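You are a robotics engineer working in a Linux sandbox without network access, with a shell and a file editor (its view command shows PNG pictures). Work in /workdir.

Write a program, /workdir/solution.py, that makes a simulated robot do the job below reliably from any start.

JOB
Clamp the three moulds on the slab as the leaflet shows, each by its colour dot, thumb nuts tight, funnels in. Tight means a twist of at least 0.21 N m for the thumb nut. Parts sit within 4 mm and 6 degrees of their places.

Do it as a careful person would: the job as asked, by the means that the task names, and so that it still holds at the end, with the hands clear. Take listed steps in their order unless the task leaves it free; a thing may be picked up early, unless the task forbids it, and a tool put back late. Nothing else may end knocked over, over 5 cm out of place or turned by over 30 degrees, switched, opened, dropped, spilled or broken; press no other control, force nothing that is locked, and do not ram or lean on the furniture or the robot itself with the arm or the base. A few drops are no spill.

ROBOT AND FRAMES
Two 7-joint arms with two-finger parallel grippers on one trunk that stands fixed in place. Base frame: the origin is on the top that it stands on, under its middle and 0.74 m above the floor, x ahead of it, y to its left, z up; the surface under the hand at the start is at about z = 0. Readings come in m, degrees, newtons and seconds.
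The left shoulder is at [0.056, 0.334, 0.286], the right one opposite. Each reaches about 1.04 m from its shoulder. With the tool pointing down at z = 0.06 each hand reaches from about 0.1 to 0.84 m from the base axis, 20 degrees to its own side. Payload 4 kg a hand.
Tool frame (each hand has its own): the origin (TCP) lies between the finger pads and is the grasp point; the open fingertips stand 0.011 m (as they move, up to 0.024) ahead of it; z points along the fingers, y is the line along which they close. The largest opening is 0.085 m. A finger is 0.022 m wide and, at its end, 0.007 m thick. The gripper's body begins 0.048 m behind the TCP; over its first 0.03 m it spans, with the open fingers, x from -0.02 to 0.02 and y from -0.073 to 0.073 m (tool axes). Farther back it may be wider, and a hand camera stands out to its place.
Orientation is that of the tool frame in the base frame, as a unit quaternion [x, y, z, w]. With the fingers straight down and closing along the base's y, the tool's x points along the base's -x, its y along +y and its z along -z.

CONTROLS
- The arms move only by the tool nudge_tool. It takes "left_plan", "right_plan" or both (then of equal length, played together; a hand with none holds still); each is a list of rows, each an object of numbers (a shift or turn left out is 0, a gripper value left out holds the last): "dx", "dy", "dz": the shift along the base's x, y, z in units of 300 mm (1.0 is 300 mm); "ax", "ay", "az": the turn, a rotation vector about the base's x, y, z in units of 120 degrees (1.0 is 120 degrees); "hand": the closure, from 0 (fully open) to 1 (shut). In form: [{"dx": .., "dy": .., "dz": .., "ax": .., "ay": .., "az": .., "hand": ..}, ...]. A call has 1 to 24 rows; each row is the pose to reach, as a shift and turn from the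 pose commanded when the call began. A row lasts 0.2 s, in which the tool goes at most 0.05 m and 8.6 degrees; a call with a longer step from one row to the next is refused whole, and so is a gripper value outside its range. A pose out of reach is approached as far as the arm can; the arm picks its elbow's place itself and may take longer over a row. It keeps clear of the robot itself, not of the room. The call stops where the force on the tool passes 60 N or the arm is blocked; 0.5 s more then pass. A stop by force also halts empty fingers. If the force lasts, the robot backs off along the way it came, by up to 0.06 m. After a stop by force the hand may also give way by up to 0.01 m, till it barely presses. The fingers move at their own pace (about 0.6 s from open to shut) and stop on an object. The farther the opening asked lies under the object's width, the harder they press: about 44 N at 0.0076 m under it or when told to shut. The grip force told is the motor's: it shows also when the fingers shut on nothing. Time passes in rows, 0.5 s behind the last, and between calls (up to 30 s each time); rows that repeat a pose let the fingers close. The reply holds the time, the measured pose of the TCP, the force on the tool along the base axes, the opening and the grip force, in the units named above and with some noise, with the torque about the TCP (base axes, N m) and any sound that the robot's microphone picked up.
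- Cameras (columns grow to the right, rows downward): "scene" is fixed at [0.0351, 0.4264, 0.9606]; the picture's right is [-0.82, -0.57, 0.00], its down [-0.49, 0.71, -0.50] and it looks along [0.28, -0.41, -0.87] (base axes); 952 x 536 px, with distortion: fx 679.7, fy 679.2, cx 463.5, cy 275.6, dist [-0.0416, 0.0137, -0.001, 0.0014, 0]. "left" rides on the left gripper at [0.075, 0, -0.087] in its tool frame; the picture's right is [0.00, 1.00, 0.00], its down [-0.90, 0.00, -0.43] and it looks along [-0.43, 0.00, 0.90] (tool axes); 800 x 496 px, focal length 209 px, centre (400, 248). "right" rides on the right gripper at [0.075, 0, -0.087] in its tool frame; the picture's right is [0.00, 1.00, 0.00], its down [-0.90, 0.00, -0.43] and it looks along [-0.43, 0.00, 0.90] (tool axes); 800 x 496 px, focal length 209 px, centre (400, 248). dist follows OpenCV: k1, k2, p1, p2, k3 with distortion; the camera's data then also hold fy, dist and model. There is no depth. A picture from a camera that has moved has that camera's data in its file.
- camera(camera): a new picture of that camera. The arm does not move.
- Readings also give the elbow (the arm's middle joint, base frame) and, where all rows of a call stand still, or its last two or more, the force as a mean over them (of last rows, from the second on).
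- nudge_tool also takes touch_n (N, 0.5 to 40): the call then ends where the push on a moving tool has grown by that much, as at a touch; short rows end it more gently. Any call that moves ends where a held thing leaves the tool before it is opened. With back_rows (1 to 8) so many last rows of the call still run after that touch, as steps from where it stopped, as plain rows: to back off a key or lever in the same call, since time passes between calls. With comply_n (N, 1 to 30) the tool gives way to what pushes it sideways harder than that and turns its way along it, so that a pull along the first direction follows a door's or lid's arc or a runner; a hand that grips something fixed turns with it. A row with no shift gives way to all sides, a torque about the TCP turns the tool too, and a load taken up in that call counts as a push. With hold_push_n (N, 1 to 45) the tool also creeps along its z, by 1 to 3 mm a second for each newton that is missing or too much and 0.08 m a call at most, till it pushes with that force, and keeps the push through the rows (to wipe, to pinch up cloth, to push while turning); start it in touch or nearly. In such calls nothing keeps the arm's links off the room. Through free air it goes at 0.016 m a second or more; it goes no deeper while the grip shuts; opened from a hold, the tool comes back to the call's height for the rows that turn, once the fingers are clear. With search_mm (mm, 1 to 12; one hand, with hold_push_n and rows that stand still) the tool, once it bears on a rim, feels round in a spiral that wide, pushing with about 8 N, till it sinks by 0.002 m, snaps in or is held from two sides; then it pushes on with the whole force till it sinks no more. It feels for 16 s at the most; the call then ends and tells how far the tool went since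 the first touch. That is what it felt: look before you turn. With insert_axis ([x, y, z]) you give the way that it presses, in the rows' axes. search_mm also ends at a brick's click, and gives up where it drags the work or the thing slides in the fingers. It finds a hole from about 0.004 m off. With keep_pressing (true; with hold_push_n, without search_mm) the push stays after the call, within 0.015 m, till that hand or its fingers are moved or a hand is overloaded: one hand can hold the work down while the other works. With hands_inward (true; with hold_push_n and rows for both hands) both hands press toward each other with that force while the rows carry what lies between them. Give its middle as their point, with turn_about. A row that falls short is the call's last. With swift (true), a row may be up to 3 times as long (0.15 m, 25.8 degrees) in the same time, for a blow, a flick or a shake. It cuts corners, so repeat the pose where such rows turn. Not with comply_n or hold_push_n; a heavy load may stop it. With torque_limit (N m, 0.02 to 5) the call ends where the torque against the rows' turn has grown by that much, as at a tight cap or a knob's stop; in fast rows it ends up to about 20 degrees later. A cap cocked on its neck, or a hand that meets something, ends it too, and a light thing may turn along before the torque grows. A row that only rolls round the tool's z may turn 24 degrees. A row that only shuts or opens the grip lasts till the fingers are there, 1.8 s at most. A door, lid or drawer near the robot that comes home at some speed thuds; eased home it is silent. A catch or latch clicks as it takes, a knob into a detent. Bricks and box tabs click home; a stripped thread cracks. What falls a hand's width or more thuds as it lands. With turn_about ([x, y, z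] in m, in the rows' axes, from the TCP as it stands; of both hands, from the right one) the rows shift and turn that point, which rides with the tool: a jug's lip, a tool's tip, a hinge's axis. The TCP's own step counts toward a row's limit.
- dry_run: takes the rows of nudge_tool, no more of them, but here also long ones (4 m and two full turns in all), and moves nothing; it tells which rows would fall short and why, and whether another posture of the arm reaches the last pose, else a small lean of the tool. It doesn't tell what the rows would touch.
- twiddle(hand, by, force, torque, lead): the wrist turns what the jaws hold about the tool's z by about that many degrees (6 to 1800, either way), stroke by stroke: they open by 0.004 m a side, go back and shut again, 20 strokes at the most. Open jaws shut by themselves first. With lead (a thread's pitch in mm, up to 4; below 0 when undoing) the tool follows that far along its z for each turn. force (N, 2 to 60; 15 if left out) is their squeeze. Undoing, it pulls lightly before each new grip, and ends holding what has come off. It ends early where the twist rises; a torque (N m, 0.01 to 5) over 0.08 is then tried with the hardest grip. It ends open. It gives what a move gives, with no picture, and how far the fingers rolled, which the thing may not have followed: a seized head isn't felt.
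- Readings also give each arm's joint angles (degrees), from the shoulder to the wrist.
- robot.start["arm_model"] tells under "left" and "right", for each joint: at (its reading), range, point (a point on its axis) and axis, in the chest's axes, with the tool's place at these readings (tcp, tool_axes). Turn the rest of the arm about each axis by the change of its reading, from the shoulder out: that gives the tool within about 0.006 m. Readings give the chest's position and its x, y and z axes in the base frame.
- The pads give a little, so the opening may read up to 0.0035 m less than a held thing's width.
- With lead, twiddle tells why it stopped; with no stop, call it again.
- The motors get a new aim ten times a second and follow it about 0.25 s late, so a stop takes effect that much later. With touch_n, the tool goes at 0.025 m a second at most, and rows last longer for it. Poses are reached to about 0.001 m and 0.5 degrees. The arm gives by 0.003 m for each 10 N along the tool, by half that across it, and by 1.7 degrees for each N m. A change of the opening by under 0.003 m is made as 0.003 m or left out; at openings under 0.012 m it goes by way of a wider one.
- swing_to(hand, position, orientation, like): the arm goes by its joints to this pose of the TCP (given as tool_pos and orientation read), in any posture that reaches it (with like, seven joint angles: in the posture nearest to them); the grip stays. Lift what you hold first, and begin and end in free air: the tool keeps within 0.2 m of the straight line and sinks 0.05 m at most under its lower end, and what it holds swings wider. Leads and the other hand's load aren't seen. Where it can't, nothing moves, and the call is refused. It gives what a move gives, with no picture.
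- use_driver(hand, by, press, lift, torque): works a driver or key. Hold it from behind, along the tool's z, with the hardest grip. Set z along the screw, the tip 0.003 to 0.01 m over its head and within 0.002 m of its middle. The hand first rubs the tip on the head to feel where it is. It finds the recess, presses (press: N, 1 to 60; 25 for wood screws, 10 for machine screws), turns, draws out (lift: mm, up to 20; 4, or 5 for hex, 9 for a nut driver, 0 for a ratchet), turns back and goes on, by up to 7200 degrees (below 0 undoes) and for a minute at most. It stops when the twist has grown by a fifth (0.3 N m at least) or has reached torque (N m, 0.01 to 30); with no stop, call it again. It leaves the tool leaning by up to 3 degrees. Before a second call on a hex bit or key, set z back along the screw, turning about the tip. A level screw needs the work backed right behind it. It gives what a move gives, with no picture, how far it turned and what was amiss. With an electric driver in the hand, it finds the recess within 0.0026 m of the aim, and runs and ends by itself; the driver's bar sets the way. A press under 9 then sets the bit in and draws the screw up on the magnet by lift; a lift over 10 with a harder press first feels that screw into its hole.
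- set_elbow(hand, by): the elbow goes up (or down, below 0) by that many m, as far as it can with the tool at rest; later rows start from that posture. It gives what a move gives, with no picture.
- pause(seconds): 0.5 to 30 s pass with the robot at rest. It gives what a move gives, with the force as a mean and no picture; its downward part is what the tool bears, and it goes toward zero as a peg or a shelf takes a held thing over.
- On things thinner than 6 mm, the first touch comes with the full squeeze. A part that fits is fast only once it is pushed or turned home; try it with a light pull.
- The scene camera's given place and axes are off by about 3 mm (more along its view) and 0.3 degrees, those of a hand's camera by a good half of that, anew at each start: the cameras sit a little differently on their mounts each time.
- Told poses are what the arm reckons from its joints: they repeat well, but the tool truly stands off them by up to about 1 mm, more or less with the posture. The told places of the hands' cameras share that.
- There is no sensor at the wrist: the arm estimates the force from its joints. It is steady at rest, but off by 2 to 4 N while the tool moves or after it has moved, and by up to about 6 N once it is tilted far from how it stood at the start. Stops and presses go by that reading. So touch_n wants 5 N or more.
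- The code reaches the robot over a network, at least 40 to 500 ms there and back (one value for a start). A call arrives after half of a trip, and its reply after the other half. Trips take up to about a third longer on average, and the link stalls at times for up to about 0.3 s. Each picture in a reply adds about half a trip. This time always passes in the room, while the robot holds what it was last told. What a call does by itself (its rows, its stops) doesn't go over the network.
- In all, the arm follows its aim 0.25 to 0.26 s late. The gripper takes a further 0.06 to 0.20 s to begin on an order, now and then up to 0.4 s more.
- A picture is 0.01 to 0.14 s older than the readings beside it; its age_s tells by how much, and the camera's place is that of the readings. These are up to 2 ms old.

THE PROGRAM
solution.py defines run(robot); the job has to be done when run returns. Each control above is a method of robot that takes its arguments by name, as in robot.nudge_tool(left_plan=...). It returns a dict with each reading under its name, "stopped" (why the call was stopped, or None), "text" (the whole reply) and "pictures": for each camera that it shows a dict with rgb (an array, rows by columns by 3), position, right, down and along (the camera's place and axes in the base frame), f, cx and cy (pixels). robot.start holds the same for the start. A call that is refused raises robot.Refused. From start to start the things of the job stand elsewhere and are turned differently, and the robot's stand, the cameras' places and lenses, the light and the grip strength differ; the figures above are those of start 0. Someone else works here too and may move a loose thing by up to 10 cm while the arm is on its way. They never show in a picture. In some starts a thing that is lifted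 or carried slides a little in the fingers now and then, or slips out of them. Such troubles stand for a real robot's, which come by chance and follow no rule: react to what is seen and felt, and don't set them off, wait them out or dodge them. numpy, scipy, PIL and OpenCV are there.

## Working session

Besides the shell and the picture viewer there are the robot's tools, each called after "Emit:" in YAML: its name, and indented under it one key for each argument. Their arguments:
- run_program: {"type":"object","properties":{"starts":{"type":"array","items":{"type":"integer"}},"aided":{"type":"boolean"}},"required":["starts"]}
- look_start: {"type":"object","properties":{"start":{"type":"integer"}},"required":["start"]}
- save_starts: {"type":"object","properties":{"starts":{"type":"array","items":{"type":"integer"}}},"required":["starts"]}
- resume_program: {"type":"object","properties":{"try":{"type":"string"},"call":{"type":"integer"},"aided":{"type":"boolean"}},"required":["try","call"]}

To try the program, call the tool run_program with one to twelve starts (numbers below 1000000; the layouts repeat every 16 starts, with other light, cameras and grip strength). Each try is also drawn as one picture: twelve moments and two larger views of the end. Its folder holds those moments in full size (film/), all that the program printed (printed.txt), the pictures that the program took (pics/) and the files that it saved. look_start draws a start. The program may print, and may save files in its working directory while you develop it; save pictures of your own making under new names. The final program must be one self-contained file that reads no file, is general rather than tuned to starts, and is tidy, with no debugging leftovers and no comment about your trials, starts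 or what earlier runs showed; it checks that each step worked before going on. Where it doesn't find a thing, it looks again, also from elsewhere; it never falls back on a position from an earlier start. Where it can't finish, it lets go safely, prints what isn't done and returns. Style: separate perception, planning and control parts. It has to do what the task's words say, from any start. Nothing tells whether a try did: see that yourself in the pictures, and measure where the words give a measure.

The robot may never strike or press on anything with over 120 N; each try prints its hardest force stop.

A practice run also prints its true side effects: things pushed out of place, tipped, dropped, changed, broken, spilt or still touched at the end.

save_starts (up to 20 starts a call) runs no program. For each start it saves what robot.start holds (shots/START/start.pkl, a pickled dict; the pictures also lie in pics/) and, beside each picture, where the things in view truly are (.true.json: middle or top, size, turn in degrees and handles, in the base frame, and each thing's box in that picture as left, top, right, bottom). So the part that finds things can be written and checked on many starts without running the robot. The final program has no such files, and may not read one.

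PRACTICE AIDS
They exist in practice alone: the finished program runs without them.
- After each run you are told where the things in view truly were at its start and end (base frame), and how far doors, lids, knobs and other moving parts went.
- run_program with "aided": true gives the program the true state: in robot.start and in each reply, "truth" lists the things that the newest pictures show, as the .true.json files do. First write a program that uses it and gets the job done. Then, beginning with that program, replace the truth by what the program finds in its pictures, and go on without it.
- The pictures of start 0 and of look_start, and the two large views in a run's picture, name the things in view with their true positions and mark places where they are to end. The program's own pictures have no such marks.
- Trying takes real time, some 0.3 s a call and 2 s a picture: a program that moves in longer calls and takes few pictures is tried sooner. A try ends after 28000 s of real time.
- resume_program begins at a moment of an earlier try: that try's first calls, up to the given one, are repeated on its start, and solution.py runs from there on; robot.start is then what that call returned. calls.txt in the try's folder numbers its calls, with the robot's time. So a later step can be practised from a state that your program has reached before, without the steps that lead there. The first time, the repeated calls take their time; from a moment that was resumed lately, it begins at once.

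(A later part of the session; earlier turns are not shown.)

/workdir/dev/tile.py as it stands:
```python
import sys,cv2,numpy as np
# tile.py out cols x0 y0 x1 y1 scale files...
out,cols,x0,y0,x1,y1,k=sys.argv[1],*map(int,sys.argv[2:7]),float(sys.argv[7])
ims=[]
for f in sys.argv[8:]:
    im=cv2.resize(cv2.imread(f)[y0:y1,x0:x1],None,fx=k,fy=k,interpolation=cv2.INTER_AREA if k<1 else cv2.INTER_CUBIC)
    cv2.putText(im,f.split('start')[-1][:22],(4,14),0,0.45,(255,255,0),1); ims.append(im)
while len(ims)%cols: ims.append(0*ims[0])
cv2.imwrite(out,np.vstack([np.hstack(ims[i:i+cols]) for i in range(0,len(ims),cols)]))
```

Emit:
run_program:
  starts: [279,280,281,282,283,284,285,286,287,288,289,290]
  aided: true

```text
start 279: the program ran to its end; ended at 1492 s after 686 calls; force stops 0; side effects: none; picture: runs/027_start279/film.png
truly, at the start (base frame, m): clamping slab middle [0.339, -0.033, 0.045], turned -173.0 degrees; pocket frame middle [0.396, 0.218, 0.023], turned 55.0 degrees; clamp bar middle [0.534, -0.165, 0.006], turned -9.0 degrees; pink mould block middle [0.374, 0.581, 0.015], turned 140.0 degrees; pink mould cover middle [0.259, 0.403, 0.011], turned -124.0 degrees; small funnel middle [0.185, -0.226, 0.012], turned -170.0 degrees; blue mould block middle [0.451, 0.416, 0.015], turned 154.0 degrees; blue mould cover middle [0.233, 0.577, 0.011], turned 93.0 degrees; small funnel middle [0.346, -0.281, 0.022], turned -72.0 degrees; yellow mould block middle [0.244, 0.178, 0.015], turned 39.0 degrees; yellow mould cover middle [0.56, 0.402, 0.011], turned 137.0 degrees; small funnel middle [0.341, -0.2, 0.033], turned -89.0 degrees; thumb nut middle [0.21, -0.274, 0.009], turned 15.0 degrees; thumb nut middle [0.42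, -0.421, 0.009], turned 103.0 degrees; leaflet middle [0.65, 0.122, 0.133], turned -86.0 degrees; funnel holder middle [0.281, -0.201, 0.014], turned -89.0 degrees
truly, at the end (base frame, m): clamping slab middle [0.34, -0.033, 0.045], turned -173.0 degrees; pocket frame middle [0.339, -0.033, 0.045], turned 7.0 degrees; clamp bar middle [0.34, -0.033, 0.074], turned 7.0 degrees; pink mould block middle [0.398, -0.025, 0.037], turned 7.0 degrees; pink mould cover middle [0.397, -0.025, 0.057], turned -173.0 degrees; small funnel middle [0.34, -0.033, 0.086], turned -149.0 degrees; blue mould block middle [0.338, -0.033, 0.037], turned 7.0 degrees; blue mould cover middle [0.338, -0.032, 0.057], turned 7.0 degrees; small funnel middle [0.399, -0.025, 0.086], turned -5.0 degrees; yellow mould block middle [0.279, -0.04, 0.037], turned 6.0 degrees; yellow mould cover middle [0.279, -0.04, 0.057], turned 6.0 degrees; small funnel middle [0.28, -0.04, 0.086], turned -113.0 degrees; thumb nut middle [0.461, -0.019, 0.088], turned 99.0 degrees; thumb nut middle [0.218, -0.047, 0.088], turned -10.0 degrees
injected slip
injected slip
injected slip
The moulds are clamped and the funnels are in.

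start 280: the program ran to its end; ended at 1657 s after 705 calls; force stops 0; side effects: none; picture: runs/027_start280/film.png
truly, at the start (base frame, m): clamping slab middle [0.334, 0.11, 0.045], turned 32.0 degrees; pocket frame middle [0.393, 0.327, 0.023], turned 6.0 degrees; clamp bar middle [0.37, -0.062, 0.006], turned 1.0 degrees; pink mould block middle [0.161, 0.325, 0.015], turned 166.0 degrees; pink mould cover middle [0.628, 0.523, 0.011], turned -33.0 degrees; small funnel middle [0.399, -0.221, 0.022], turned -95.0 degrees; blue mould block middle [0.482, 0.428, 0.015], turned -151.0 degrees; blue mould cover middle [0.357, 0.635, 0.011], turned 119.0 degrees; small funnel middle [0.34, -0.066, 0.034], turned -66.0 degrees; yellow mould block middle [0.357, 0.426, 0.015], turned 37.0 degrees; yellow mould cover middle [0.146, 0.443, 0.011], turned -90.0 degrees; small funnel middle [0.402, -0.096, 0.022], turned -127.0 degrees; thumb nut middle [0.301, -0.214, 0.009], turned -25.0 degrees; thumb nut middle [0.458, -0.287, 0.009], turned -59.0 degrees; leaflet middle [0.657, 0.121, 0.133], turned -87.0 degrees; funnel holder middle [0.467, -0.191, 0.014], turned -100.0 degrees
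truly, at the end (base frame, m): clamping slab middle [0.334, 0.11, 0.045], turned 32.0 degrees; pocket frame middle [0.334, 0.11, 0.045], turned 32.0 degrees; clamp bar middle [0.334, 0.11, 0.074], turned 32.0 degrees; pink mould block middle [0.284, 0.078, 0.037], turned -148.0 degrees; pink mould cover middle [0.284, 0.078, 0.057], turned -148.0 degrees; small funnel middle [0.284, 0.079, 0.086], turned -93.0 degrees; blue mould block middle [0.335, 0.11, 0.037], turned -148.0 degrees; blue mould cover middle [0.335, 0.11, 0.057], turned 33.0 degrees; small funnel middle [0.335, 0.11, 0.086], turned 12.0 degrees; yellow mould block middle [0.385, 0.142, 0.037], turned 31.0 degrees; yellow mould cover middle [0.385, 0.142, 0.057], turned -148.0 degrees; small funnel middle [0.384, 0.142, 0.086], turned -65.0 degrees; thumb nut middle [0.231, 0.044, 0.088], turned 13.0 degrees; thumb nut middle [0.437, 0.175, 0.088], turned 98.0 degrees
injected slip
injected slip
The moulds are clamped and the funnels are in.

start 281: the program ran to its end; ended at 1477 s after 638 calls; force stops 0; side effects: none; picture: runs/027_start281/film.png
truly, at the start (base frame, m): clamping slab middle [0.264, -0.016, 0.045], turned -93.0 degrees; pocket frame middle [0.136, 0.013, 0.023], turned 93.0 degrees; clamp bar middle [0.309, -0.233, 0.006], turned -2.0 degrees; pink mould block middle [0.402, 0.016, 0.015], turned 163.0 degrees; pink mould cover middle [0.311, 0.199, 0.011], turned -50.0 degrees; small funnel middle [0.238, -0.383, 0.022], turned 18.0 degrees; blue mould block middle [0.41, 0.198, 0.015], turned 142.0 degrees; blue mould cover middle [0.341, 0.327, 0.011], turned 118.0 degrees; small funnel middle [0.295, -0.281, 0.012], turned -79.0 degrees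; yellow mould block middle [0.484, 0.394, 0.015], turned -143.0 degrees; yellow mould cover middle [0.188, 0.227, 0.011], turned -111.0 degrees; small funnel middle [0.413, -0.295, 0.033], turned -80.0 degrees; thumb nut middle [0.249, -0.442, 0.009], turned 122.0 degrees; thumb nut middle [0.329, -0.395, 0.009], turned 86.0 degrees; funnel holder middle [0.354, -0.306, 0.014], turned -80.0 degrees; leaflet middle [0.601, 0.014, 0.133], turned -97.0 degrees
truly, at the end (base frame, m): clamping slab middle [0.264, -0.016, 0.045], turned -93.0 degrees; pocket frame middle [0.264, -0.016, 0.045], turned 87.0 degrees; clamp bar middle [0.264, -0.015, 0.074], turned 87.0 degrees; pink mould block middle [0.268, 0.043, 0.037], turned -93.0 degrees; pink mould cover middle [0.268, 0.043, 0.057], turned -93.0 degrees; small funnel middle [0.268, 0.044, 0.086], turned 14.0 degrees; blue mould block middle [0.265, -0.016, 0.037], turned 87.0 degrees; blue mould cover middle [0.265, -0.017, 0.057], turned 87.0 degrees; small funnel middle [0.26, -0.075, 0.086], turned 77.0 degrees; yellow mould block middle [0.261, -0.076, 0.037], turned -94.0 degrees; yellow mould cover middle [0.261, -0.076, 0.057], turned 87.0 degrees; small funnel middle [0.264, -0.015, 0.086], turned -50.0 degrees; thumb nut middle [0.257, -0.138, 0.088], turned 66.0 degrees; thumb nut middle [0.271, 0.105, 0.088], turned 68.0 degrees; lid middle [0.61, -0.56, 0.1], turned -107.0 degrees; funnel holder middle [0.355, -0.309, 0.014], turned -78.0 degrees
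injected slip
injected slip
the fingers met something at the bar
The moulds are clamped and the funnels are in.

start 282: the program ran to its end; ended at 1995 s after 927 calls; force stops 0; side effects: none; picture: runs/027_start282/film.png
truly, at the start (base frame, m): clamping slab middle [0.199, 0.07, 0.045], turned -94.0 degrees; pocket frame middle [0.32, 0.277, 0.023], turned 2.0 degrees; clamp bar middle [0.386, -0.144, 0.006], turned 3.0 degrees; pink mould block middle [0.35, 0.382, 0.015], turned 158.0 degrees; pink mould cover middle [0.456, 0.567, 0.011], turned -43.0 degrees; small funnel middle [0.242, -0.144, 0.022], turned -61.0 degrees; blue mould block middle [0.55, 0.409, 0.015], turned 114.0 degrees; blue mould cover middle [0.15, 0.484, 0.011], turned -97.0 degrees; small funnel middle [0.389, -0.158, 0.034], turned -5.0 degrees; yellow mould block middle [0.33, 0.187, 0.015], turned 75.0 degrees; yellow mould cover middle [0.236, 0.42, 0.011], turned 139.0 degrees; small funnel middle [0.463, -0.146, 0.034], turned -88.0 degrees; thumb nut middle [0.145, -0.179, 0.009], turned -119.0 degrees; thumb nut middle [0.403, -0.295, 0.009], turned -79.0 degrees; leaflet middle [0.66, 0.004, 0.133], turned -89.0 degrees; wood stain tin middle [0.68, 0.6, 0.059], turned -78.0 degrees
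truly, at the end (base frame, m): clamping slab middle [0.186, 0.073, 0.045], turned -88.0 degrees; pocket frame middle [0.186, 0.073, 0.045], turned -88.0 degrees; clamp bar middle [0.186, 0.073, 0.074], turned 92.0 degrees; pink mould block middle [0.183, 0.132, 0.037], turned 92.0 degrees; pink mould cover middle [0.183, 0.131, 0.057], turned -88.0 degrees; small funnel middle [0.187, 0.013, 0.086], turned -90.0 degrees; blue mould block middle [0.185, 0.072, 0.037], turned 92.0 degrees; blue mould cover middle [0.185, 0.071, 0.057], turned 92.0 degrees; small funnel middle [0.185, 0.073, 0.086], turned 86.0 degrees; yellow mould block middle [0.188, 0.013, 0.037], turned 91.0 degrees; yellow mould cover middle [0.188, 0.014, 0.057], turned 91.0 degrees; small funnel middle [0.184, 0.133, 0.086], turned 2.0 degrees; thumb nut middle [0.189, -0.049, 0.088], turned 164.0 degrees; thumb nut middle [0.182, 0.195, 0.088], turned -44.0 degrees
the left hand did not get there
injected slip
injected slip
injected slip
injected slip
The moulds are clamped and the funnels are in.

start 283: the program ran to its end; ended at 1970 s after 890 calls; force stops 0; side effects: none; picture: runs/027_start283/film.png
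truly, at the start (base frame, m): clamping slab middle [0.367, 0.202, 0.045], turned -89.0 degrees; pocket frame middle [0.625, 0.228, 0.023], turned -11.0 degrees; clamp bar middle [0.251, 0.003, 0.006], turned -80.0 degrees; pink mould block middle [0.718, -0.01, 0.015], turned -131.0 degrees; pink mould cover middle [0.612, -0.053, 0.011], turned -114.0 degrees; small funnel middle [0.089, 0.118, 0.012], turned -157.0 degrees; blue mould block middle [0.461, -0.113, 0.015], turned 53.0 degrees; blue mould cover middle [0.504, 0.015, 0.011], turned -84.0 degrees; small funnel middle [0.247, 0.041, 0.034], turned 143.0 degrees; yellow mould block middle [0.852, -0.025, 0.015], turned -5.0 degrees; yellow mould cover middle [0.697, -0.241, 0.011], turned 88.0 degrees; thumb nut middle [0.008, 0.15, 0.009], turned -8.0 degrees; thumb nut middle [0.089, -0.138, 0.009], turned -65.0 degrees; leaflet middle [0.436, -0.264, 0.133], turned 179.0 degrees
truly, at the end (base frame, m): clamping slab middle [0.366, 0.202, 0.045], turned -89.0 degrees; pocket frame middle [0.366, 0.201, 0.045], turned -89.0 degrees; clamp bar middle [0.366, 0.201, 0.074], turned -89.0 degrees; pink mould block middle [0.366, 0.26, 0.037], turned -89.0 degrees; pink mould cover middle [0.366, 0.26, 0.057], turned -89.0 degrees; small funnel middle [0.366, 0.202, 0.086], turned -139.0 degrees; blue mould block middle [0.366, 0.201, 0.037], turned 91.0 degrees; blue mould cover middle [0.366, 0.201, 0.057], turned -89.0 degrees; small funnel middle [0.367, 0.141, 0.086], turned 144.0 degrees; yellow mould block middle [0.368, 0.141, 0.037], turned 90.0 degrees; yellow mould cover middle [0.368, 0.141, 0.057], turned 91.0 degrees; small funnel middle [0.365, 0.261, 0.086], turned 164.0 degrees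; thumb nut middle [0.368, 0.08, 0.088], turned -102.0 degrees; thumb nut middle [0.363, 0.324, 0.088], turned 101.0 degrees
injected slip
injected slip
the part slipped out of the fingers
the part slipped out of the fingers
injected slip
injected slip
injected slip
injected slip
the funnel is not where it was
The moulds are clamped and the funnels are in.

start 284: the program ran to its end; ended at 1654 s after 751 calls; force stops 0; side effects: none; picture: runs/027_start284/film.png
truly, at the start (base frame, m): clamping slab middle [0.218, 0.005, 0.045], turned -43.0 degrees; pocket frame middle [0.463, 0.017, 0.023], turned 95.0 degrees; clamp bar middle [0.252, -0.223, 0.006], turned 167.0 degrees; pink mould block middle [0.522, 0.393, 0.015], turned 146.0 degrees; pink mould cover middle [0.511, 0.303, 0.011], turned -81.0 degrees; small funnel middle [0.26, -0.376, 0.022], turned -98.0 degrees; blue mould block middle [0.238, 0.336, 0.015], turned -12.0 degrees; blue mould cover middle [0.122, 0.212, 0.011], turned 79.0 degrees; small funnel middle [0.371, -0.365, 0.033], turned -91.0 degrees; yellow mould block middle [0.44, 0.243, 0.015], turned 89.0 degrees; yellow mould cover middle [0.326, 0.326, 0.011], turned -80.0 degrees; small funnel middle [0.44, -0.318, 0.022], turned 112.0 degrees; thumb nut middle [0.398, -0.461, 0.009], turned 37.0 degrees; thumb nut middle [0.489, -0.467, 0.009], turned 71.0 degrees; wood stain tin middle [0.68, 0.45, 0.059], turned -78.0 degrees; leaflet middle [0.639, -0.13, 0.133], turned -91.0 degrees
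truly, at the end (base frame, m): clamping slab middle [0.218, 0.005, 0.045], turned -43.0 degrees; pocket frame middle [0.218, 0.005, 0.045], turned 137.0 degrees; clamp bar middle [0.219, 0.006, 0.074], turned 137.0 degrees; pink mould cover middle [0.174, 0.044, 0.057], turned 137.0 degrees; small funnel middle [0.219, 0.005, 0.086], turned -141.0 degrees; blue mould block middle [0.218, 0.005, 0.037], turned -43.0 degrees; blue mould cover middle [0.218, 0.005, 0.057], turned -42.0 degrees; small funnel middle [0.175, 0.046, 0.086], turned -73.0 degrees; yellow mould block middle [0.262, -0.037, 0.037], turned 137.0 degrees; yellow mould cover middle [0.263, -0.037, 0.057], turned -43.0 degrees; small funnel middle [0.263, -0.036, 0.086], turned 129.0 degrees; thumb nut middle [0.129, 0.088, 0.088], turned 32.0 degrees; thumb nut middle [0.308, -0.078, 0.088], turned 176.0 degrees; funnel holder middle [0.371, -0.365, 0.014], turned -91.0 degrees
injected slip
injected slip
injected slip
the yellow cover is not where it was
the yellow cover is not where it was
injected slip
injected slip
The moulds are clamped and the funnels are in.

start 285: the program ran to its end; ended at 1849 s after 765 calls; force stops 0; side effects: none; picture: runs/027_start285/film.png
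truly, at the start (base frame, m): clamping slab middle [0.45, 0.117, 0.045], turned -91.0 degrees; pocket frame middle [0.675, 0.258, 0.023], turned -178.0 degrees; clamp bar middle [0.287, 0.114, 0.006], turned 105.0 degrees; pink mould block middle [0.438, -0.1, 0.015], turned -21.0 degrees; pink mould cover middle [0.821, -0.187, 0.011], turned -27.0 degrees; small funnel middle [0.104, 0.035, 0.022], turned -126.0 degrees; blue mould block middle [0.593, 0.026, 0.015], turned 142.0 degrees; blue mould cover middle [0.727, -0.108, 0.011], turned 156.0 degrees; small funnel middle [0.187, -0.052, 0.033], turned -177.0 degrees; yellow mould block middle [0.659, -0.185, 0.015], turned -3.0 degrees; yellow mould cover middle [0.783, 0.088, 0.011], turned -7.0 degrees; small funnel middle [0.149, -0.162, 0.012], turned 134.0 degrees; thumb nut middle [0.056, -0.103, 0.009], turned -40.0 degrees; leaflet middle [0.527, -0.319, 0.133], turned -180.0 degrees; funnel holder middle [0.187, -0.052, 0.014], turned -177.0 degrees
truly, at the end (base frame, m): clamping slab middle [0.449, 0.118, 0.045], turned -92.0 degrees; pocket frame middle [0.449, 0.117, 0.045], turned 88.0 degrees; clamp bar middle [0.45, 0.118, 0.074], turned 88.0 degrees; pink mould block middle [0.45, 0.177, 0.037], turned 88.0 degrees; pink mould cover middle [0.45, 0.176, 0.057], turned 88.0 degrees; small funnel middle [0.45, 0.118, 0.086], turned 173.0 degrees; blue mould block middle [0.449, 0.117, 0.037], turned 88.0 degrees; blue mould cover middle [0.449, 0.118, 0.057], turned 89.0 degrees; small funnel middle [0.448, 0.058, 0.086], turned -89.0 degrees; yellow mould block middle [0.448, 0.057, 0.037], turned 87.0 degrees; yellow mould cover middle [0.448, 0.058, 0.057], turned -92.0 degrees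; small funnel middle [0.452, 0.178, 0.086], turned 139.0 degrees; thumb nut middle [0.452, 0.24, 0.088], turned 41.0 degrees; thumb nut middle [0.446, -0.004, 0.088], turned -20.0 degrees
injected slip
injected slip
injected slip
injected slip
The moulds are clamped and the funnels are in.

start 286: the program ran to its end; ended at 1621 s after 670 calls; force stops 0; side effects: none; picture: runs/027_start286/film.png
truly, at the start (base frame, m): clamping slab middle [0.193, 0.071, 0.045], turned -75.0 degrees; pocket frame middle [0.371, 0.034, 0.023], turned -83.0 degrees; clamp bar middle [0.409, -0.16, 0.006], turned -5.0 degrees; pink mould block middle [0.644, 0.272, 0.015], turned -68.0 degrees; pink mould cover middle [0.358, 0.48, 0.011], turned 153.0 degrees; small funnel middle [0.341, -0.16, 0.034], turned -180.0 degrees; blue mould block middle [0.456, 0.369, 0.015], turned 89.0 degrees; blue mould cover middle [0.334, 0.382, 0.011], turned -27.0 degrees; small funnel middle [0.409, -0.238, 0.022], turned -97.0 degrees; yellow mould block middle [0.33, 0.287, 0.015], turned -138.0 degrees; yellow mould cover middle [0.615, 0.428, 0.011], turned 84.0 degrees; small funnel middle [0.52, -0.23, 0.022], turned 126.0 degrees; thumb nut middle [0.231, -0.334, 0.009], turned 169.0 degrees; thumb nut middle [0.505, -0.294, 0.009], turned 119.0 degrees; wood stain tin middle [0.68, 0.55, 0.059], turned -78.0 degrees; leaflet middle [0.683, 0.006, 0.133], turned -90.0 degrees
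truly, at the end (base frame, m): clamping slab middle [0.193, 0.071, 0.045], turned -75.0 degrees; pocket frame middle [0.192, 0.072, 0.045], turned -75.0 degrees; clamp bar middle [0.192, 0.071, 0.074], turned -75.0 degrees; pink mould block middle [0.178, 0.129, 0.037], turned 104.0 degrees; pink mould cover middle [0.178, 0.129, 0.057], turned 105.0 degrees; small funnel middle [0.192, 0.071, 0.086], turned -95.0 degrees; blue mould block middle [0.193, 0.072, 0.037], turned 104.0 degrees; blue mould cover middle [0.193, 0.071, 0.057], turned -75.0 degrees; small funnel middle [0.208, 0.013, 0.086], turned -23.0 degrees; yellow mould block middle [0.208, 0.013, 0.037], turned -75.0 degrees; yellow mould cover middle [0.208, 0.013, 0.057], turned 105.0 degrees; small funnel middle [0.178, 0.13, 0.086], turned -129.0 degrees; thumb nut middle [0.223, -0.047, 0.088], turned 107.0 degrees; thumb nut middle [0.162, 0.189, 0.088], turned 168.0 degrees
injected slip
there was no way to take the bar
injected slip
The moulds are clamped and the funnels are in.

start 287: the program ran to its end; ended at 1776 s after 739 calls; force stops 0; side effects: none; picture: runs/027_start287/film.png
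truly, at the start (base frame, m): clamping slab middle [0.281, -0.114, 0.045], turned -158.0 degrees; pocket frame middle [0.289, 0.082, 0.023], turned 9.0 degrees; clamp bar middle [0.386, -0.313, 0.006], turned 10.0 degrees; pink mould block middle [0.317, 0.328, 0.015], turned -50.0 degrees; pink mould cover middle [0.411, 0.26, 0.011], turned 109.0 degrees; small funnel middle [0.269, -0.338, 0.034], turned -159.0 degrees; blue mould block middle [0.488, 0.099, 0.015], turned 149.0 degrees; blue mould cover middle [0.116, 0.217, 0.011], turned 18.0 degrees; small funnel middle [0.394, -0.313, 0.034], turned 23.0 degrees; yellow mould block middle [0.299, 0.199, 0.015], turned 49.0 degrees; yellow mould cover middle [0.48, 0.434, 0.011], turned 58.0 degrees; small funnel middle [0.485, -0.337, 0.022], turned 41.0 degrees; thumb nut middle [0.133, -0.282, 0.009], turned -111.0 degrees; thumb nut middle [0.36, -0.494, 0.009], turned -137.0 degrees; leaflet middle [0.678, -0.1, 0.133], turned -91.0 degrees; wood stain tin middle [0.68, 0.45, 0.059], turned -78.0 degrees
truly, at the end (base frame, m): clamping slab middle [0.281, -0.115, 0.045], turned -158.0 degrees; pocket frame middle [0.281, -0.115, 0.045], turned 22.0 degrees; clamp bar middle [0.281, -0.115, 0.074], turned 22.0 degrees; pink mould block middle [0.336, -0.092, 0.037], turned -159.0 degrees; pink mould cover middle [0.336, -0.092, 0.057], turned 22.0 degrees; small funnel middle [0.226, -0.138, 0.086], turned -108.0 degrees; blue mould block middle [0.281, -0.115, 0.037], turned -158.0 degrees; blue mould cover middle [0.28, -0.115, 0.057], turned 22.0 degrees; small funnel middle [0.336, -0.092, 0.086], turned 75.0 degrees; yellow mould block middle [0.226, -0.138, 0.037], turned 22.0 degrees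; yellow mould cover middle [0.226, -0.138, 0.057], turned 23.0 degrees; small funnel middle [0.281, -0.114, 0.086], turned 63.0 degrees; thumb nut middle [0.168, -0.161, 0.088], turned 87.0 degrees; thumb nut middle [0.394, -0.069, 0.088], turned -91.0 degrees; funnel holder middle [0.396, -0.398, 0.014], turned -81.0 degrees
injected slip
injected slip
the nut has turned in the fingers
The moulds are clamped and the funnels are in.

start 288: the program ran to its end; ended at 2204 s after 1027 calls; force stops 0; side effects: none; picture: runs/027_start288/film.png
truly, at the start (base frame, m): clamping slab middle [0.356, -0.039, 0.045], turned -171.0 degrees; pocket frame middle [0.434, 0.104, 0.023], turned 174.0 degrees; clamp bar middle [0.269, -0.264, 0.006], turned -10.0 degrees; pink mould block middle [0.636, 0.282, 0.015], turned -74.0 degrees; pink mould cover middle [0.504, 0.416, 0.011], turned -60.0 degrees; small funnel middle [0.168, -0.247, 0.023], turned -170.0 degrees; blue mould block middle [0.376, 0.338, 0.015], turned 43.0 degrees; blue mould cover middle [0.184, 0.262, 0.011], turned 29.0 degrees; small funnel middle [0.233, -0.246, 0.034], turned -67.0 degrees; yellow mould block middle [0.472, 0.253, 0.015], turned -61.0 degrees; yellow mould cover middle [0.341, 0.208, 0.011], turned -142.0 degrees; small funnel middle [0.355, -0.425, 0.022], turned 177.0 degrees; thumb nut middle [0.279, -0.487, 0.009], turned -77.0 degrees; thumb nut middle [0.401, -0.498, 0.009], turned -122.0 degrees; leaflet middle [0.664, -0.175, 0.133], turned -93.0 degrees; wood stain tin middle [0.68, 0.45, 0.059], turned -78.0 degrees
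truly, at the end (base frame, m): clamping slab middle [0.356, -0.039, 0.045], turned -171.0 degrees; pocket frame middle [0.357, -0.038, 0.045], turned -171.0 degrees; clamp bar middle [0.355, -0.038, 0.074], turned 9.0 degrees; pink mould block middle [0.415, -0.03, 0.037], turned -171.0 degrees; pink mould cover middle [0.415, -0.029, 0.057], turned -171.0 degrees; small funnel middle [0.415, -0.029, 0.086], turned -162.0 degrees; blue mould block middle [0.357, -0.038, 0.037], turned 9.0 degrees; blue mould cover middle [0.357, -0.038, 0.057], turned 10.0 degrees; small funnel middle [0.356, -0.039, 0.086], turned -104.0 degrees; yellow mould block middle [0.297, -0.048, 0.037], turned -172.0 degrees; yellow mould cover middle [0.297, -0.048, 0.057], turned -171.0 degrees; small funnel middle [0.296, -0.048, 0.086], turned -53.0 degrees; thumb nut middle [0.477, -0.02, 0.088], turned -65.0 degrees; thumb nut middle [0.235, -0.058, 0.088], turned -12.0 degrees; funnel holder middle [0.372, -0.368, 0.014], turned -88.0 degrees
the part slipped out of the fingers
the blue block is not where it was
the blue block is not where it was
the part slipped out of the fingers
injected slip
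the part slipped out of the fingers
injected slip
injected slip
injected slip
The moulds are clamped and the funnels are in.

start 289: the program ran to its end; ended at 2508 s after 910 calls; force stops 0; side effects: none; picture: runs/027_start289/film.png
truly, at the start (base frame, m): clamping slab middle [0.28, 0.139, 0.045], turned 12.0 degrees; pocket frame middle [0.39, 0.453, 0.023], turned -9.0 degrees; clamp bar middle [0.324, 0.005, 0.006], turned -6.0 degrees; pink mould block middle [0.072, 0.56, 0.015], turned -174.0 degrees; pink mould cover middle [0.201, 0.603, 0.011], turned -73.0 degrees; small funnel middle [0.259, -0.031, 0.022], turned 21.0 degrees; blue mould block middle [0.326, 0.325, 0.015], turned 130.0 degrees; blue mould cover middle [0.366, 0.557, 0.011], turned -9.0 degrees; small funnel middle [0.316, -0.032, 0.015], turned -9.0 degrees; yellow mould block middle [0.442, 0.28, 0.015], turned -81.0 degrees; yellow mould cover middle [0.321, 0.678, 0.011], turned 17.0 degrees; small funnel middle [0.533, -0.043, 0.022], turned -1.0 degrees; thumb nut middle [0.382, -0.169, 0.009], turned -59.0 degrees; thumb nut middle [0.549, -0.136, 0.009], turned 58.0 degrees; funnel holder middle [0.31, -0.079, 0.014], turned -96.0 degrees; wood stain tin middle [0.68, 0.75, 0.059], turned -78.0 degrees
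truly, at the end (base frame, m): clamping slab middle [0.28, 0.139, 0.045], turned 12.0 degrees; pocket frame middle [0.28, 0.138, 0.045], turned 12.0 degrees; clamp bar middle [0.28, 0.138, 0.074], turned 12.0 degrees; pink mould block middle [0.221, 0.126, 0.037], turned 12.0 degrees; pink mould cover middle [0.221, 0.126, 0.057], turned -167.0 degrees; small funnel middle [0.222, 0.126, 0.086], turned 33.0 degrees; blue mould block middle [0.279, 0.139, 0.037], turned -168.0 degrees; blue mould cover middle [0.279, 0.139, 0.057], turned -166.0 degrees; small funnel middle [0.28, 0.139, 0.086], turned 146.0 degrees; yellow mould block middle [0.339, 0.15, 0.037], turned -168.0 degrees; yellow mould cover middle [0.339, 0.15, 0.057], turned -168.0 degrees; small funnel middle [0.339, 0.151, 0.086], turned 1.0 degrees; thumb nut middle [0.399, 0.165, 0.088], turned 113.0 degrees; thumb nut middle [0.161, 0.113, 0.088], turned 52.0 degrees
injected slip
injected slip
injected slip
injected slip
the nut has turned in the fingers
injected slip
injected slip
The moulds are clamped and the funnels are in.

start 290: the program ran to its end; ended at 1679 s after 795 calls; force stops 0; side effects: none; picture: runs/027_start290/film.png
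truly, at the start (base frame, m): clamping slab middle [0.298, -0.081, 0.045], turned -90.0 degrees; pocket frame middle [0.209, 0.153, 0.023], turned -173.0 degrees; clamp bar middle [0.369, -0.281, 0.006], turned -1.0 degrees; pink mould block middle [0.417, 0.078, 0.015], turned 37.0 degrees; pink mould cover middle [0.212, 0.289, 0.011], turned -126.0 degrees; small funnel middle [0.256, -0.278, 0.034], turned 111.0 degrees; blue mould block middle [0.333, 0.292, 0.015], turned 44.0 degrees; blue mould cover middle [0.386, 0.432, 0.011], turned 84.0 degrees; small funnel middle [0.362, -0.279, 0.034], turned -92.0 degrees; yellow mould block middle [0.558, 0.206, 0.015], turned -42.0 degrees; yellow mould cover middle [0.313, 0.476, 0.011], turned 90.0 degrees; small funnel middle [0.453, -0.398, 0.012], turned -53.0 degrees; thumb nut middle [0.276, -0.443, 0.009], turned -134.0 degrees; thumb nut middle [0.489, -0.498, 0.009], turned -31.0 degrees; leaflet middle [0.672, -0.171, 0.133], turned -89.0 degrees; funnel holder middle [0.366, -0.358, 0.014], turned -84.0 degrees
truly, at the end (base frame, m): clamping slab middle [0.298, -0.081, 0.045], turned -90.0 degrees; pocket frame middle [0.297, -0.081, 0.045], turned 90.0 degrees; clamp bar middle [0.297, -0.081, 0.074], turned 90.0 degrees; pink mould block middle [0.298, -0.021, 0.037], turned 90.0 degrees; pink mould cover middle [0.298, -0.021, 0.057], turned -90.0 degrees; small funnel middle [0.297, -0.141, 0.086], turned 124.0 degrees; blue mould block middle [0.297, -0.081, 0.037], turned 90.0 degrees; blue mould cover middle [0.296, -0.082, 0.057], turned 90.0 degrees; small funnel middle [0.297, -0.081, 0.086], turned -35.0 degrees; yellow mould block middle [0.297, -0.141, 0.037], turned -91.0 degrees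; yellow mould cover middle [0.296, -0.141, 0.057], turned 90.0 degrees; small funnel middle [0.296, -0.02, 0.086], turned 15.0 degrees; thumb nut middle [0.298, 0.041, 0.088], turned -179.0 degrees; thumb nut middle [0.297, -0.203, 0.088], turned -27.0 degrees; funnel holder middle [0.369, -0.358, 0.014], turned -84.0 degrees
the pink cover is not where it was
the pink cover is not where it was
injected slip
injected slip
injected slip
injected slip
The moulds are clamped and the funnels are in.
```

```bash
cd /workdir; grep -h "pull \|NUT NOT FAST\|BUG" runs/027_start*/log.txt | awk '{print $3,$4}' | sort | uniq -c | sort -k3 -n | tr '\n' ';'; echo; grep -H "torque asked" runs/027_start*/log.txt | cut -d/ -f2 | uniq -c | tr '\n' ';'; echo; grep -n "did not get there" -B14 -A8 runs/027_start282/log.txt | cut -c1-260 | head -50
```

```text
      1 pull -0.1;      4 NUT NOT;     20 pull 0.0;      3 pull 0.1;      1 pull 4.3;      1 pull 7.3;      1 pull 7.4;      1 pull 7.6;      1 pull 7.8;      2 pull 8.2;      1 pull 8.3;      1 pull 8.4;      1 pull 8.5;
      2 027_start279;      2 027_start280;      2 027_start281;      2 027_start282;      2 027_start283;      2 027_start284;      2 027_start285;      2 027_start286;      2 027_start287;      2 027_start288;      2 027_start289;      2 027_start290;
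9-  77 #31   pic o002
10-  77 #31 pick frame True d[1.7 -0.9 -0.0] r[0.0 -0.0 -0.1]
11-  88 #41 gripped 0.026 0.0262 42.8 [-0.3, -0.6, 3.0]
12-  91 #44 in hand d[-0.1 -0.6 -0.4] r[-0.2 0.3 0.0] agr 0.97 267 1 [0.18 0.09 0.25 0.07 0.12 0.05]
13- 101 #48 in hand d[-0.0 -0.4 -1.1] r[-2.1 0.3 0.1] agr 0.97 264 1 [0.22 0.08 0.27 0.08 0.15 0.06]
14- 101 #48   pic o003
15- 101 #48 line up d[-3.3 62.3 -52.2] r[0.5 -2.4 -3.2]
16- 102 #49 short by d[3.3 -1.4 2.2] r[-0.3 1.0 1.8] [40.3, 48.5, 0.4, 103.0, 41.6, 67.7, 22.0] clock: 102.1
17-left_tool_pos: [0.4371, 0.2613, 0.0837]
18-left_orientation: [-0.632, 0.656, 0.268, 0.313]
19-left_contact_force: [1.7, 0.2, -0.6]
20-left_ft_torque: [0.0, -0.15, 0.1]
21-left_finger_gap: 0.026
22-left_
23: 102 #49 TROUBLE the left hand did not get there
24- 118 #55   stopped nudge_tool stopped in row 9 (left hand): the force on the tool changed by as much as was asked; the commanded pose now lies on the row's line, as far along as the tool got
25- 120 #56 DROPPED frame d[352.1 12.2 31.3] r[1.3 131.9 -2.3] 0.038
26- 120 #56 LOST frame
27- 142 #64 guesses [(np.float64(1.82), array([0.376, 0.134, 0.022]), 108)]
28- 169 #70 close look frame 1.7 [0.376 0.134 0.022] 108
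29- 169 #70   pic o004
30- 169 #70   pic o005
31- 169 #70   pic o006
```

```bash
cd /workdir; grep -n "has turned" -B16 -A14 runs/027_start287/log.txt | grep -v " pic o" | cut -c1-170; echo; grep -n "has turned" -B16 -A4 runs/027_start289/log.txt | grep -v " pic o" | cut -c1-170
```

```text
349-1214 #553 loose nut 0.98 64 90
351-1214 #553 pick nut True d[2.0 1.0 -0.4] r[0.1 -0.8 -1.3]
352-1216 #555 loose nut 0.98 64 90
354-1216 #555 pick nut True d[2.5 -0.1 0.1] r[0.0 0.1 4.4]
355-1230 #565 gripped 0.0288 0.03 35.9 [-1.0, -0.9, 2.4]
356-1234 #568 in hand d[-1.1 0.5 -0.5] r[-0.0 0.5 -0.0] agr 1.00 46 1 [0.55 0.13 0.73 0.49 1.08 0.48]
357-1241 #571 in hand d[-1.1 0.4 -0.2] r[-0.1 0.8 0.1] agr 1.00 46 1 [0.49 0.1  0.69 0.49 1.09 0.47]
359-1241 #571 line up d[-1.4 -1.3 -110.0] r[0.4 -0.6 -0.1]
360-1248 #574 in hand d[-6.1 0.4 6.7] r[-0.1 14.8 3.6] agr 0.91 47 2 [0.59 0.22 1.19 0.47 1.45 1.17]
362-1248 #574 line up d[0.0 -1.7 11.3] r[10.5 -10.5 -0.1]
363-1252 #577 in hand d[-6.0 0.2 6.5] r[-0.1 15.9 3.6] agr 0.98 46 1 [0.57 0.16 0.91 0.48 1.03 0.47]
365:1252 #577 TROUBLE the nut has turned in the fingers
366-1278 #585 DROPPED nut d[359.4 -261.7 30.3] r[56.7 -124.8 19.2] 0.0408
367-1278 #585 LOST nut
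368-1314 #595 guesses [(np.float64(1.97), array([ 0.355, -0.265,  0.008]), 4), (0.0, array([ 0.058, -0.519,  0.068]), 13), (0.0, array([ 0.096, -0.499,  0.086]), 12), (0.
369-1337 #601 close look nut 1.9 [ 0.355 -0.265  0.008] 1
373-1337 #601 === transfer nut left 0.6 True lean 0 0
374-1366 #606 loose nut 1.00 64 0
376-1366 #606 pick nut True d[1.4 0.1 -0.0] r[-0.0 0.0 -0.0]
377-1369 #608 loose nut 0.94 64 0
379-1369 #608 pick nut True d[0.9 0.4 -0.0] r[-0.0 0.0 -0.0]

352-1550 #574 loose nut 0.88 64 91
354-1550 #574 pick nut True d[0.2 0.7 -0.3] r[0.2 0.1 -0.5]
355-1553 #576 loose nut 0.88 64 90
357-1553 #576 pick nut True d[0.1 0.8 0.2] r[-0.1 -0.0 0.4]
358-1565 #583 gripped 0.0288 0.03 42.6 [0.7, 3.3, -0.8]
359-1569 #586 in hand d[-0.0 0.1 -0.7] r[0.1 0.9 -0.1] agr 0.98 46 1 [0.41 0.14 0.57 0.48 1.04 0.47]
360-1580 #588 in hand d[-0.2 0.2 -0.3] r[0.1 1.4 -0.2] agr 0.91 46 1 [0.42 0.11 0.6  0.48 1.08 0.46]
362-1580 #588 line up d[-1.1 -0.8 -109.8] r[0.1 -1.2 -0.0]
363-1587 #591 in hand d[-3.8 0.1 4.6] r[0.1 14.5 0.9] agr 1.00 47 2 [0.97 0.19 1.59 0.48 1.6  1.74]
365-1587 #591 line up d[-1.1 -0.7 8.1] r[2.6 -13.1 -0.0]
366-1591 #594 in hand d[-3.6 0.1 4.3] r[0.1 15.2 0.9] agr 0.96 46 1 [0.71 0.14 1.08 0.49 1.25 0.48]
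368:1591 #594 TROUBLE the nut has turned in the fingers
369-1634 #602   stopped nudge_tool stopped in row 18 (left hand): the force on the tool changed by as much as was asked; the commanded pose now lies on the row's line, as
370-1635 #603 DROPPED nut d[300.4 1.3 28.5] r[-140.9 -59.5 -58.4] 0.0408
371-1635 #603 LOST nut
372-1663 #613 guesses [(np.float64(1.98), array([0.304, 0.005, 0.008]), 4), (0.0, array([0.665, 0.038, 0.079]), 4), (0.0, array([ 0.668, -0.004,  0.076]), 1), (0.0, array
```

```bash
cd /workdir; grep -n "sight slab\|follow slab\|mount\|TROUBLE\|INJECT\|=== \|felt\|stopped" runs/027_start282/log.txt | awk '!/sight slab/ || $0 ~ /d\[-?[0-9]*[3-9]\.|d\[-?[0-9]{2}|r\[[^ ]* [^ ]* -?[1-9]/' | cut -c1-150 | head -40; for f in runs/027_start*/log.txt; do grep -H -B7 -A7 "NUT NOT FAST" $f | grep "line up\|nut touch\|pull\|stopped nudge.*sank" | cut -c10-120; done
```

```text
2:  35 #18 INJECT roll True
3:  35 #18 === transfer frame left 11.5 False lean 60 48
4:  62 #25 mount left d[-1.1 -2.6 0.8] r[-0.2 -0.0 0.0] d[198.5 70.1 0.0] r[0.0 0.0 -93.5]
23: 102 #49 TROUBLE the left hand did not get there
24: 118 #55   stopped nudge_tool stopped in row 9 (left hand): the force on the tool changed by as much as was asked; the commanded pose now lies on t
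32: 169 #70 === transfer frame left 5.7 False lean 18 18
49: 235 #100 === transfer frame right 11.6 False lean 48 60
50: 262 #109 mount right d[1.1 -1.1 -1.5] r[0.2 -0.0 -0.0] d[186.2 72.7 -0.0] r[0.0 0.0 -88.1]
67: 310 #141 === transfer frame right 0.7 True lean 0 0
84: 346 #168 INJECT frame 0.0 0
85: 367 #175 TROUBLE injected slip
93: 414 #190 === transfer pink block left 2.0 True lean 15 15
112: 484 #221   stopped nudge_tool stopped in row 5 (left hand): the force on the tool changed by as much as was asked; the commanded pose now lies on
117: 487 #224 === transfer blue block left 1.5 True lean 15 15
140: 530 #256 === transfer yellow block right 0.7 True lean 0 0
159: 581 #288   stopped nudge_tool stopped in row 5 (right hand): the force on the tool changed by as much as was asked; the commanded pose now lies o
164: 583 #291 === transfer pink cover left 1.9 True lean 15 15
187: 634 #324 === transfer blue cover left 3.8 True lean 30 30
206: 678 #353   stopped nudge_tool stopped in row 5 (left hand): the force on the tool changed by as much as was asked; the commanded pose now lies on
211: 680 #356 === transfer yellow cover left 4.1 True lean 30 30
230: 720 #385   stopped nudge_tool stopped in row 6 (left hand): the force on the tool changed by as much as was asked; the commanded pose now lies on
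235: 722 #388 === transfer funnel left 0.5 True lean 0 0
254: 767 #420 === transfer funnel left 0.1 True lean 0 0
273: 807 #453 === transfer funnel left 0.1 True lean 0 0
292: 846 #486 === transfer bar right 0.9 True lean 0 0
309: 888 #513 INJECT bar 0.0 0
310: 898 #519 TROUBLE injected slip
318: 933 #533 === transfer bar right 0.1 True lean 0 0
335: 974 #561   stopped nudge_tool stopped in row 6 (right hand): the force on the tool changed by as much as was asked; the commanded pose now lies o
337: 985 #562   stopped nudge_tool stopped in row 2 (right hand): it sank and bears again, or is held from two sides; the commanded pose is now the me
338: 985 #562 felt d[-0.1 -0.9 -0.9] r[-0.5 -0.5 1.1] [-0.5, 0.6, 1.1] True
342: 988 #565 === transfer nut right 0.6 True lean 0 0
359:1024 #591 INJECT nut 0.0 0
360:1028 #593   stopped nudge_tool stopped in row 16 (right hand): the force on the tool changed by as much as was asked; the commanded pose now lies 
361:1032 #596 TROUBLE injected slip
369:1081 #613 === transfer nut right 0.9 True lean 0 0
387:1139 #642   stopped nudge_tool stopped in row 11 (right hand): the force on the tool changed by as much as was asked; the commanded pose now lies 
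395:1150 #651   stopped nudge_tool stopped in row 10 (right hand): the force on the tool changed by as much as was asked; the commanded pose now lies 
397:1172 #655   stopped nudge_tool stopped in row 4 (right hand): the force on the tool changed by as much as was asked; the commanded pose now lies o
398:1174 #656   stopped nudge_tool stopped in row 5 (right hand): the force on the tool changed by as much as was asked; the commanded pose now lies o
start281/log.txt-1047 #502 line up d[0.5 0.7 -0.6] r[0.1 0.0 0.0]
start281/log.txt-1053 #506 nut touch 8.5 [-0.5, 1.9, 3.9]
start281/log.txt-1059 #510 pull 7.6
start281/log.txt-1059 #511 line up d[1.2 0.7 -1.6] r[0.0 0.3 0.1]
start281/log.txt-1065 #515 nut touch 5.3 [0.8, -0.4, 1.7]
start281/log.txt-1074 #516   stopped nudge_tool stopped in row 2 (left hand): it sank and bears again, or is he
start282/log.txt-1133 #638 line up d[0.2 0.2 -0.6] r[-0.2 -0.3 0.1]
start282/log.txt-1139 #642 nut touch 8.3 [-0.4, 0.6, 2.0]
start282/log.txt-1145 #646 pull 8.5
start282/log.txt-1145 #647 line up d[-0.8 0.3 -2.7] r[-0.0 -0.5 0.0]
start282/log.txt-1150 #651 nut touch 6.0 [-0.8, 0.7, 1.5]
start283/log.txt-1301 #655 line up d[0.2 0.5 -0.4] r[-0.1 0.2 -0.1]
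start283/log.txt-1307 #659 nut touch 6.5 [-0.1, -0.7, 1.4]
start283/log.txt-1314 #663 pull 7.8
start283/log.txt-1314 #664 line up d[-0.0 -0.4 -1.4] r[-0.3 0.2 -0.1]
start283/log.txt-1320 #668 nut touch 6.2 [-0.1, 0.4, 0.2]
start285/log.txt-1310 #584 line up d[-0.4 0.2 0.0] r[-0.0 -0.0 0.0]
start285/log.txt-1317 #588 nut touch 7.1 [-1.8, -1.3, -2.4]
start285/log.txt-1324 #592 pull 8.3
start285/log.txt-1324 #593 line up d[-0.6 0.7 -1.7] r[-0.1 0.3 0.1]
start285/log.txt-1332 #597 nut touch 4.9 [-2.3, -1.7, 0.6]
```

```bash
cd /workdir; sed -n 356,364p runs/027_start287/log.txt | grep pic; sed -n 359,367p runs/027_start289/log.txt | grep pic; A=$(sed -n 356,364p runs/027_start287/log.txt | grep -o "o[0-9][0-9][0-9]" | sed 's#.*#runs/027_start287/&_aim.jpg#'); B=$(sed -n 359,367p runs/027_start289/log.txt | grep -o "o[0-9][0-9][0-9]" | sed 's#.*#runs/027_start289/&_aim.jpg#'); python3 dev/tile.py /tmp/w/a.png 3 430 500 670 740 1.8 $A $B
```

```text
1241 #571   pic o078
1248 #574   pic o079
1252 #577   pic o080
1580 #588   pic o082
1587 #591   pic o083
1591 #594   pic o084
```

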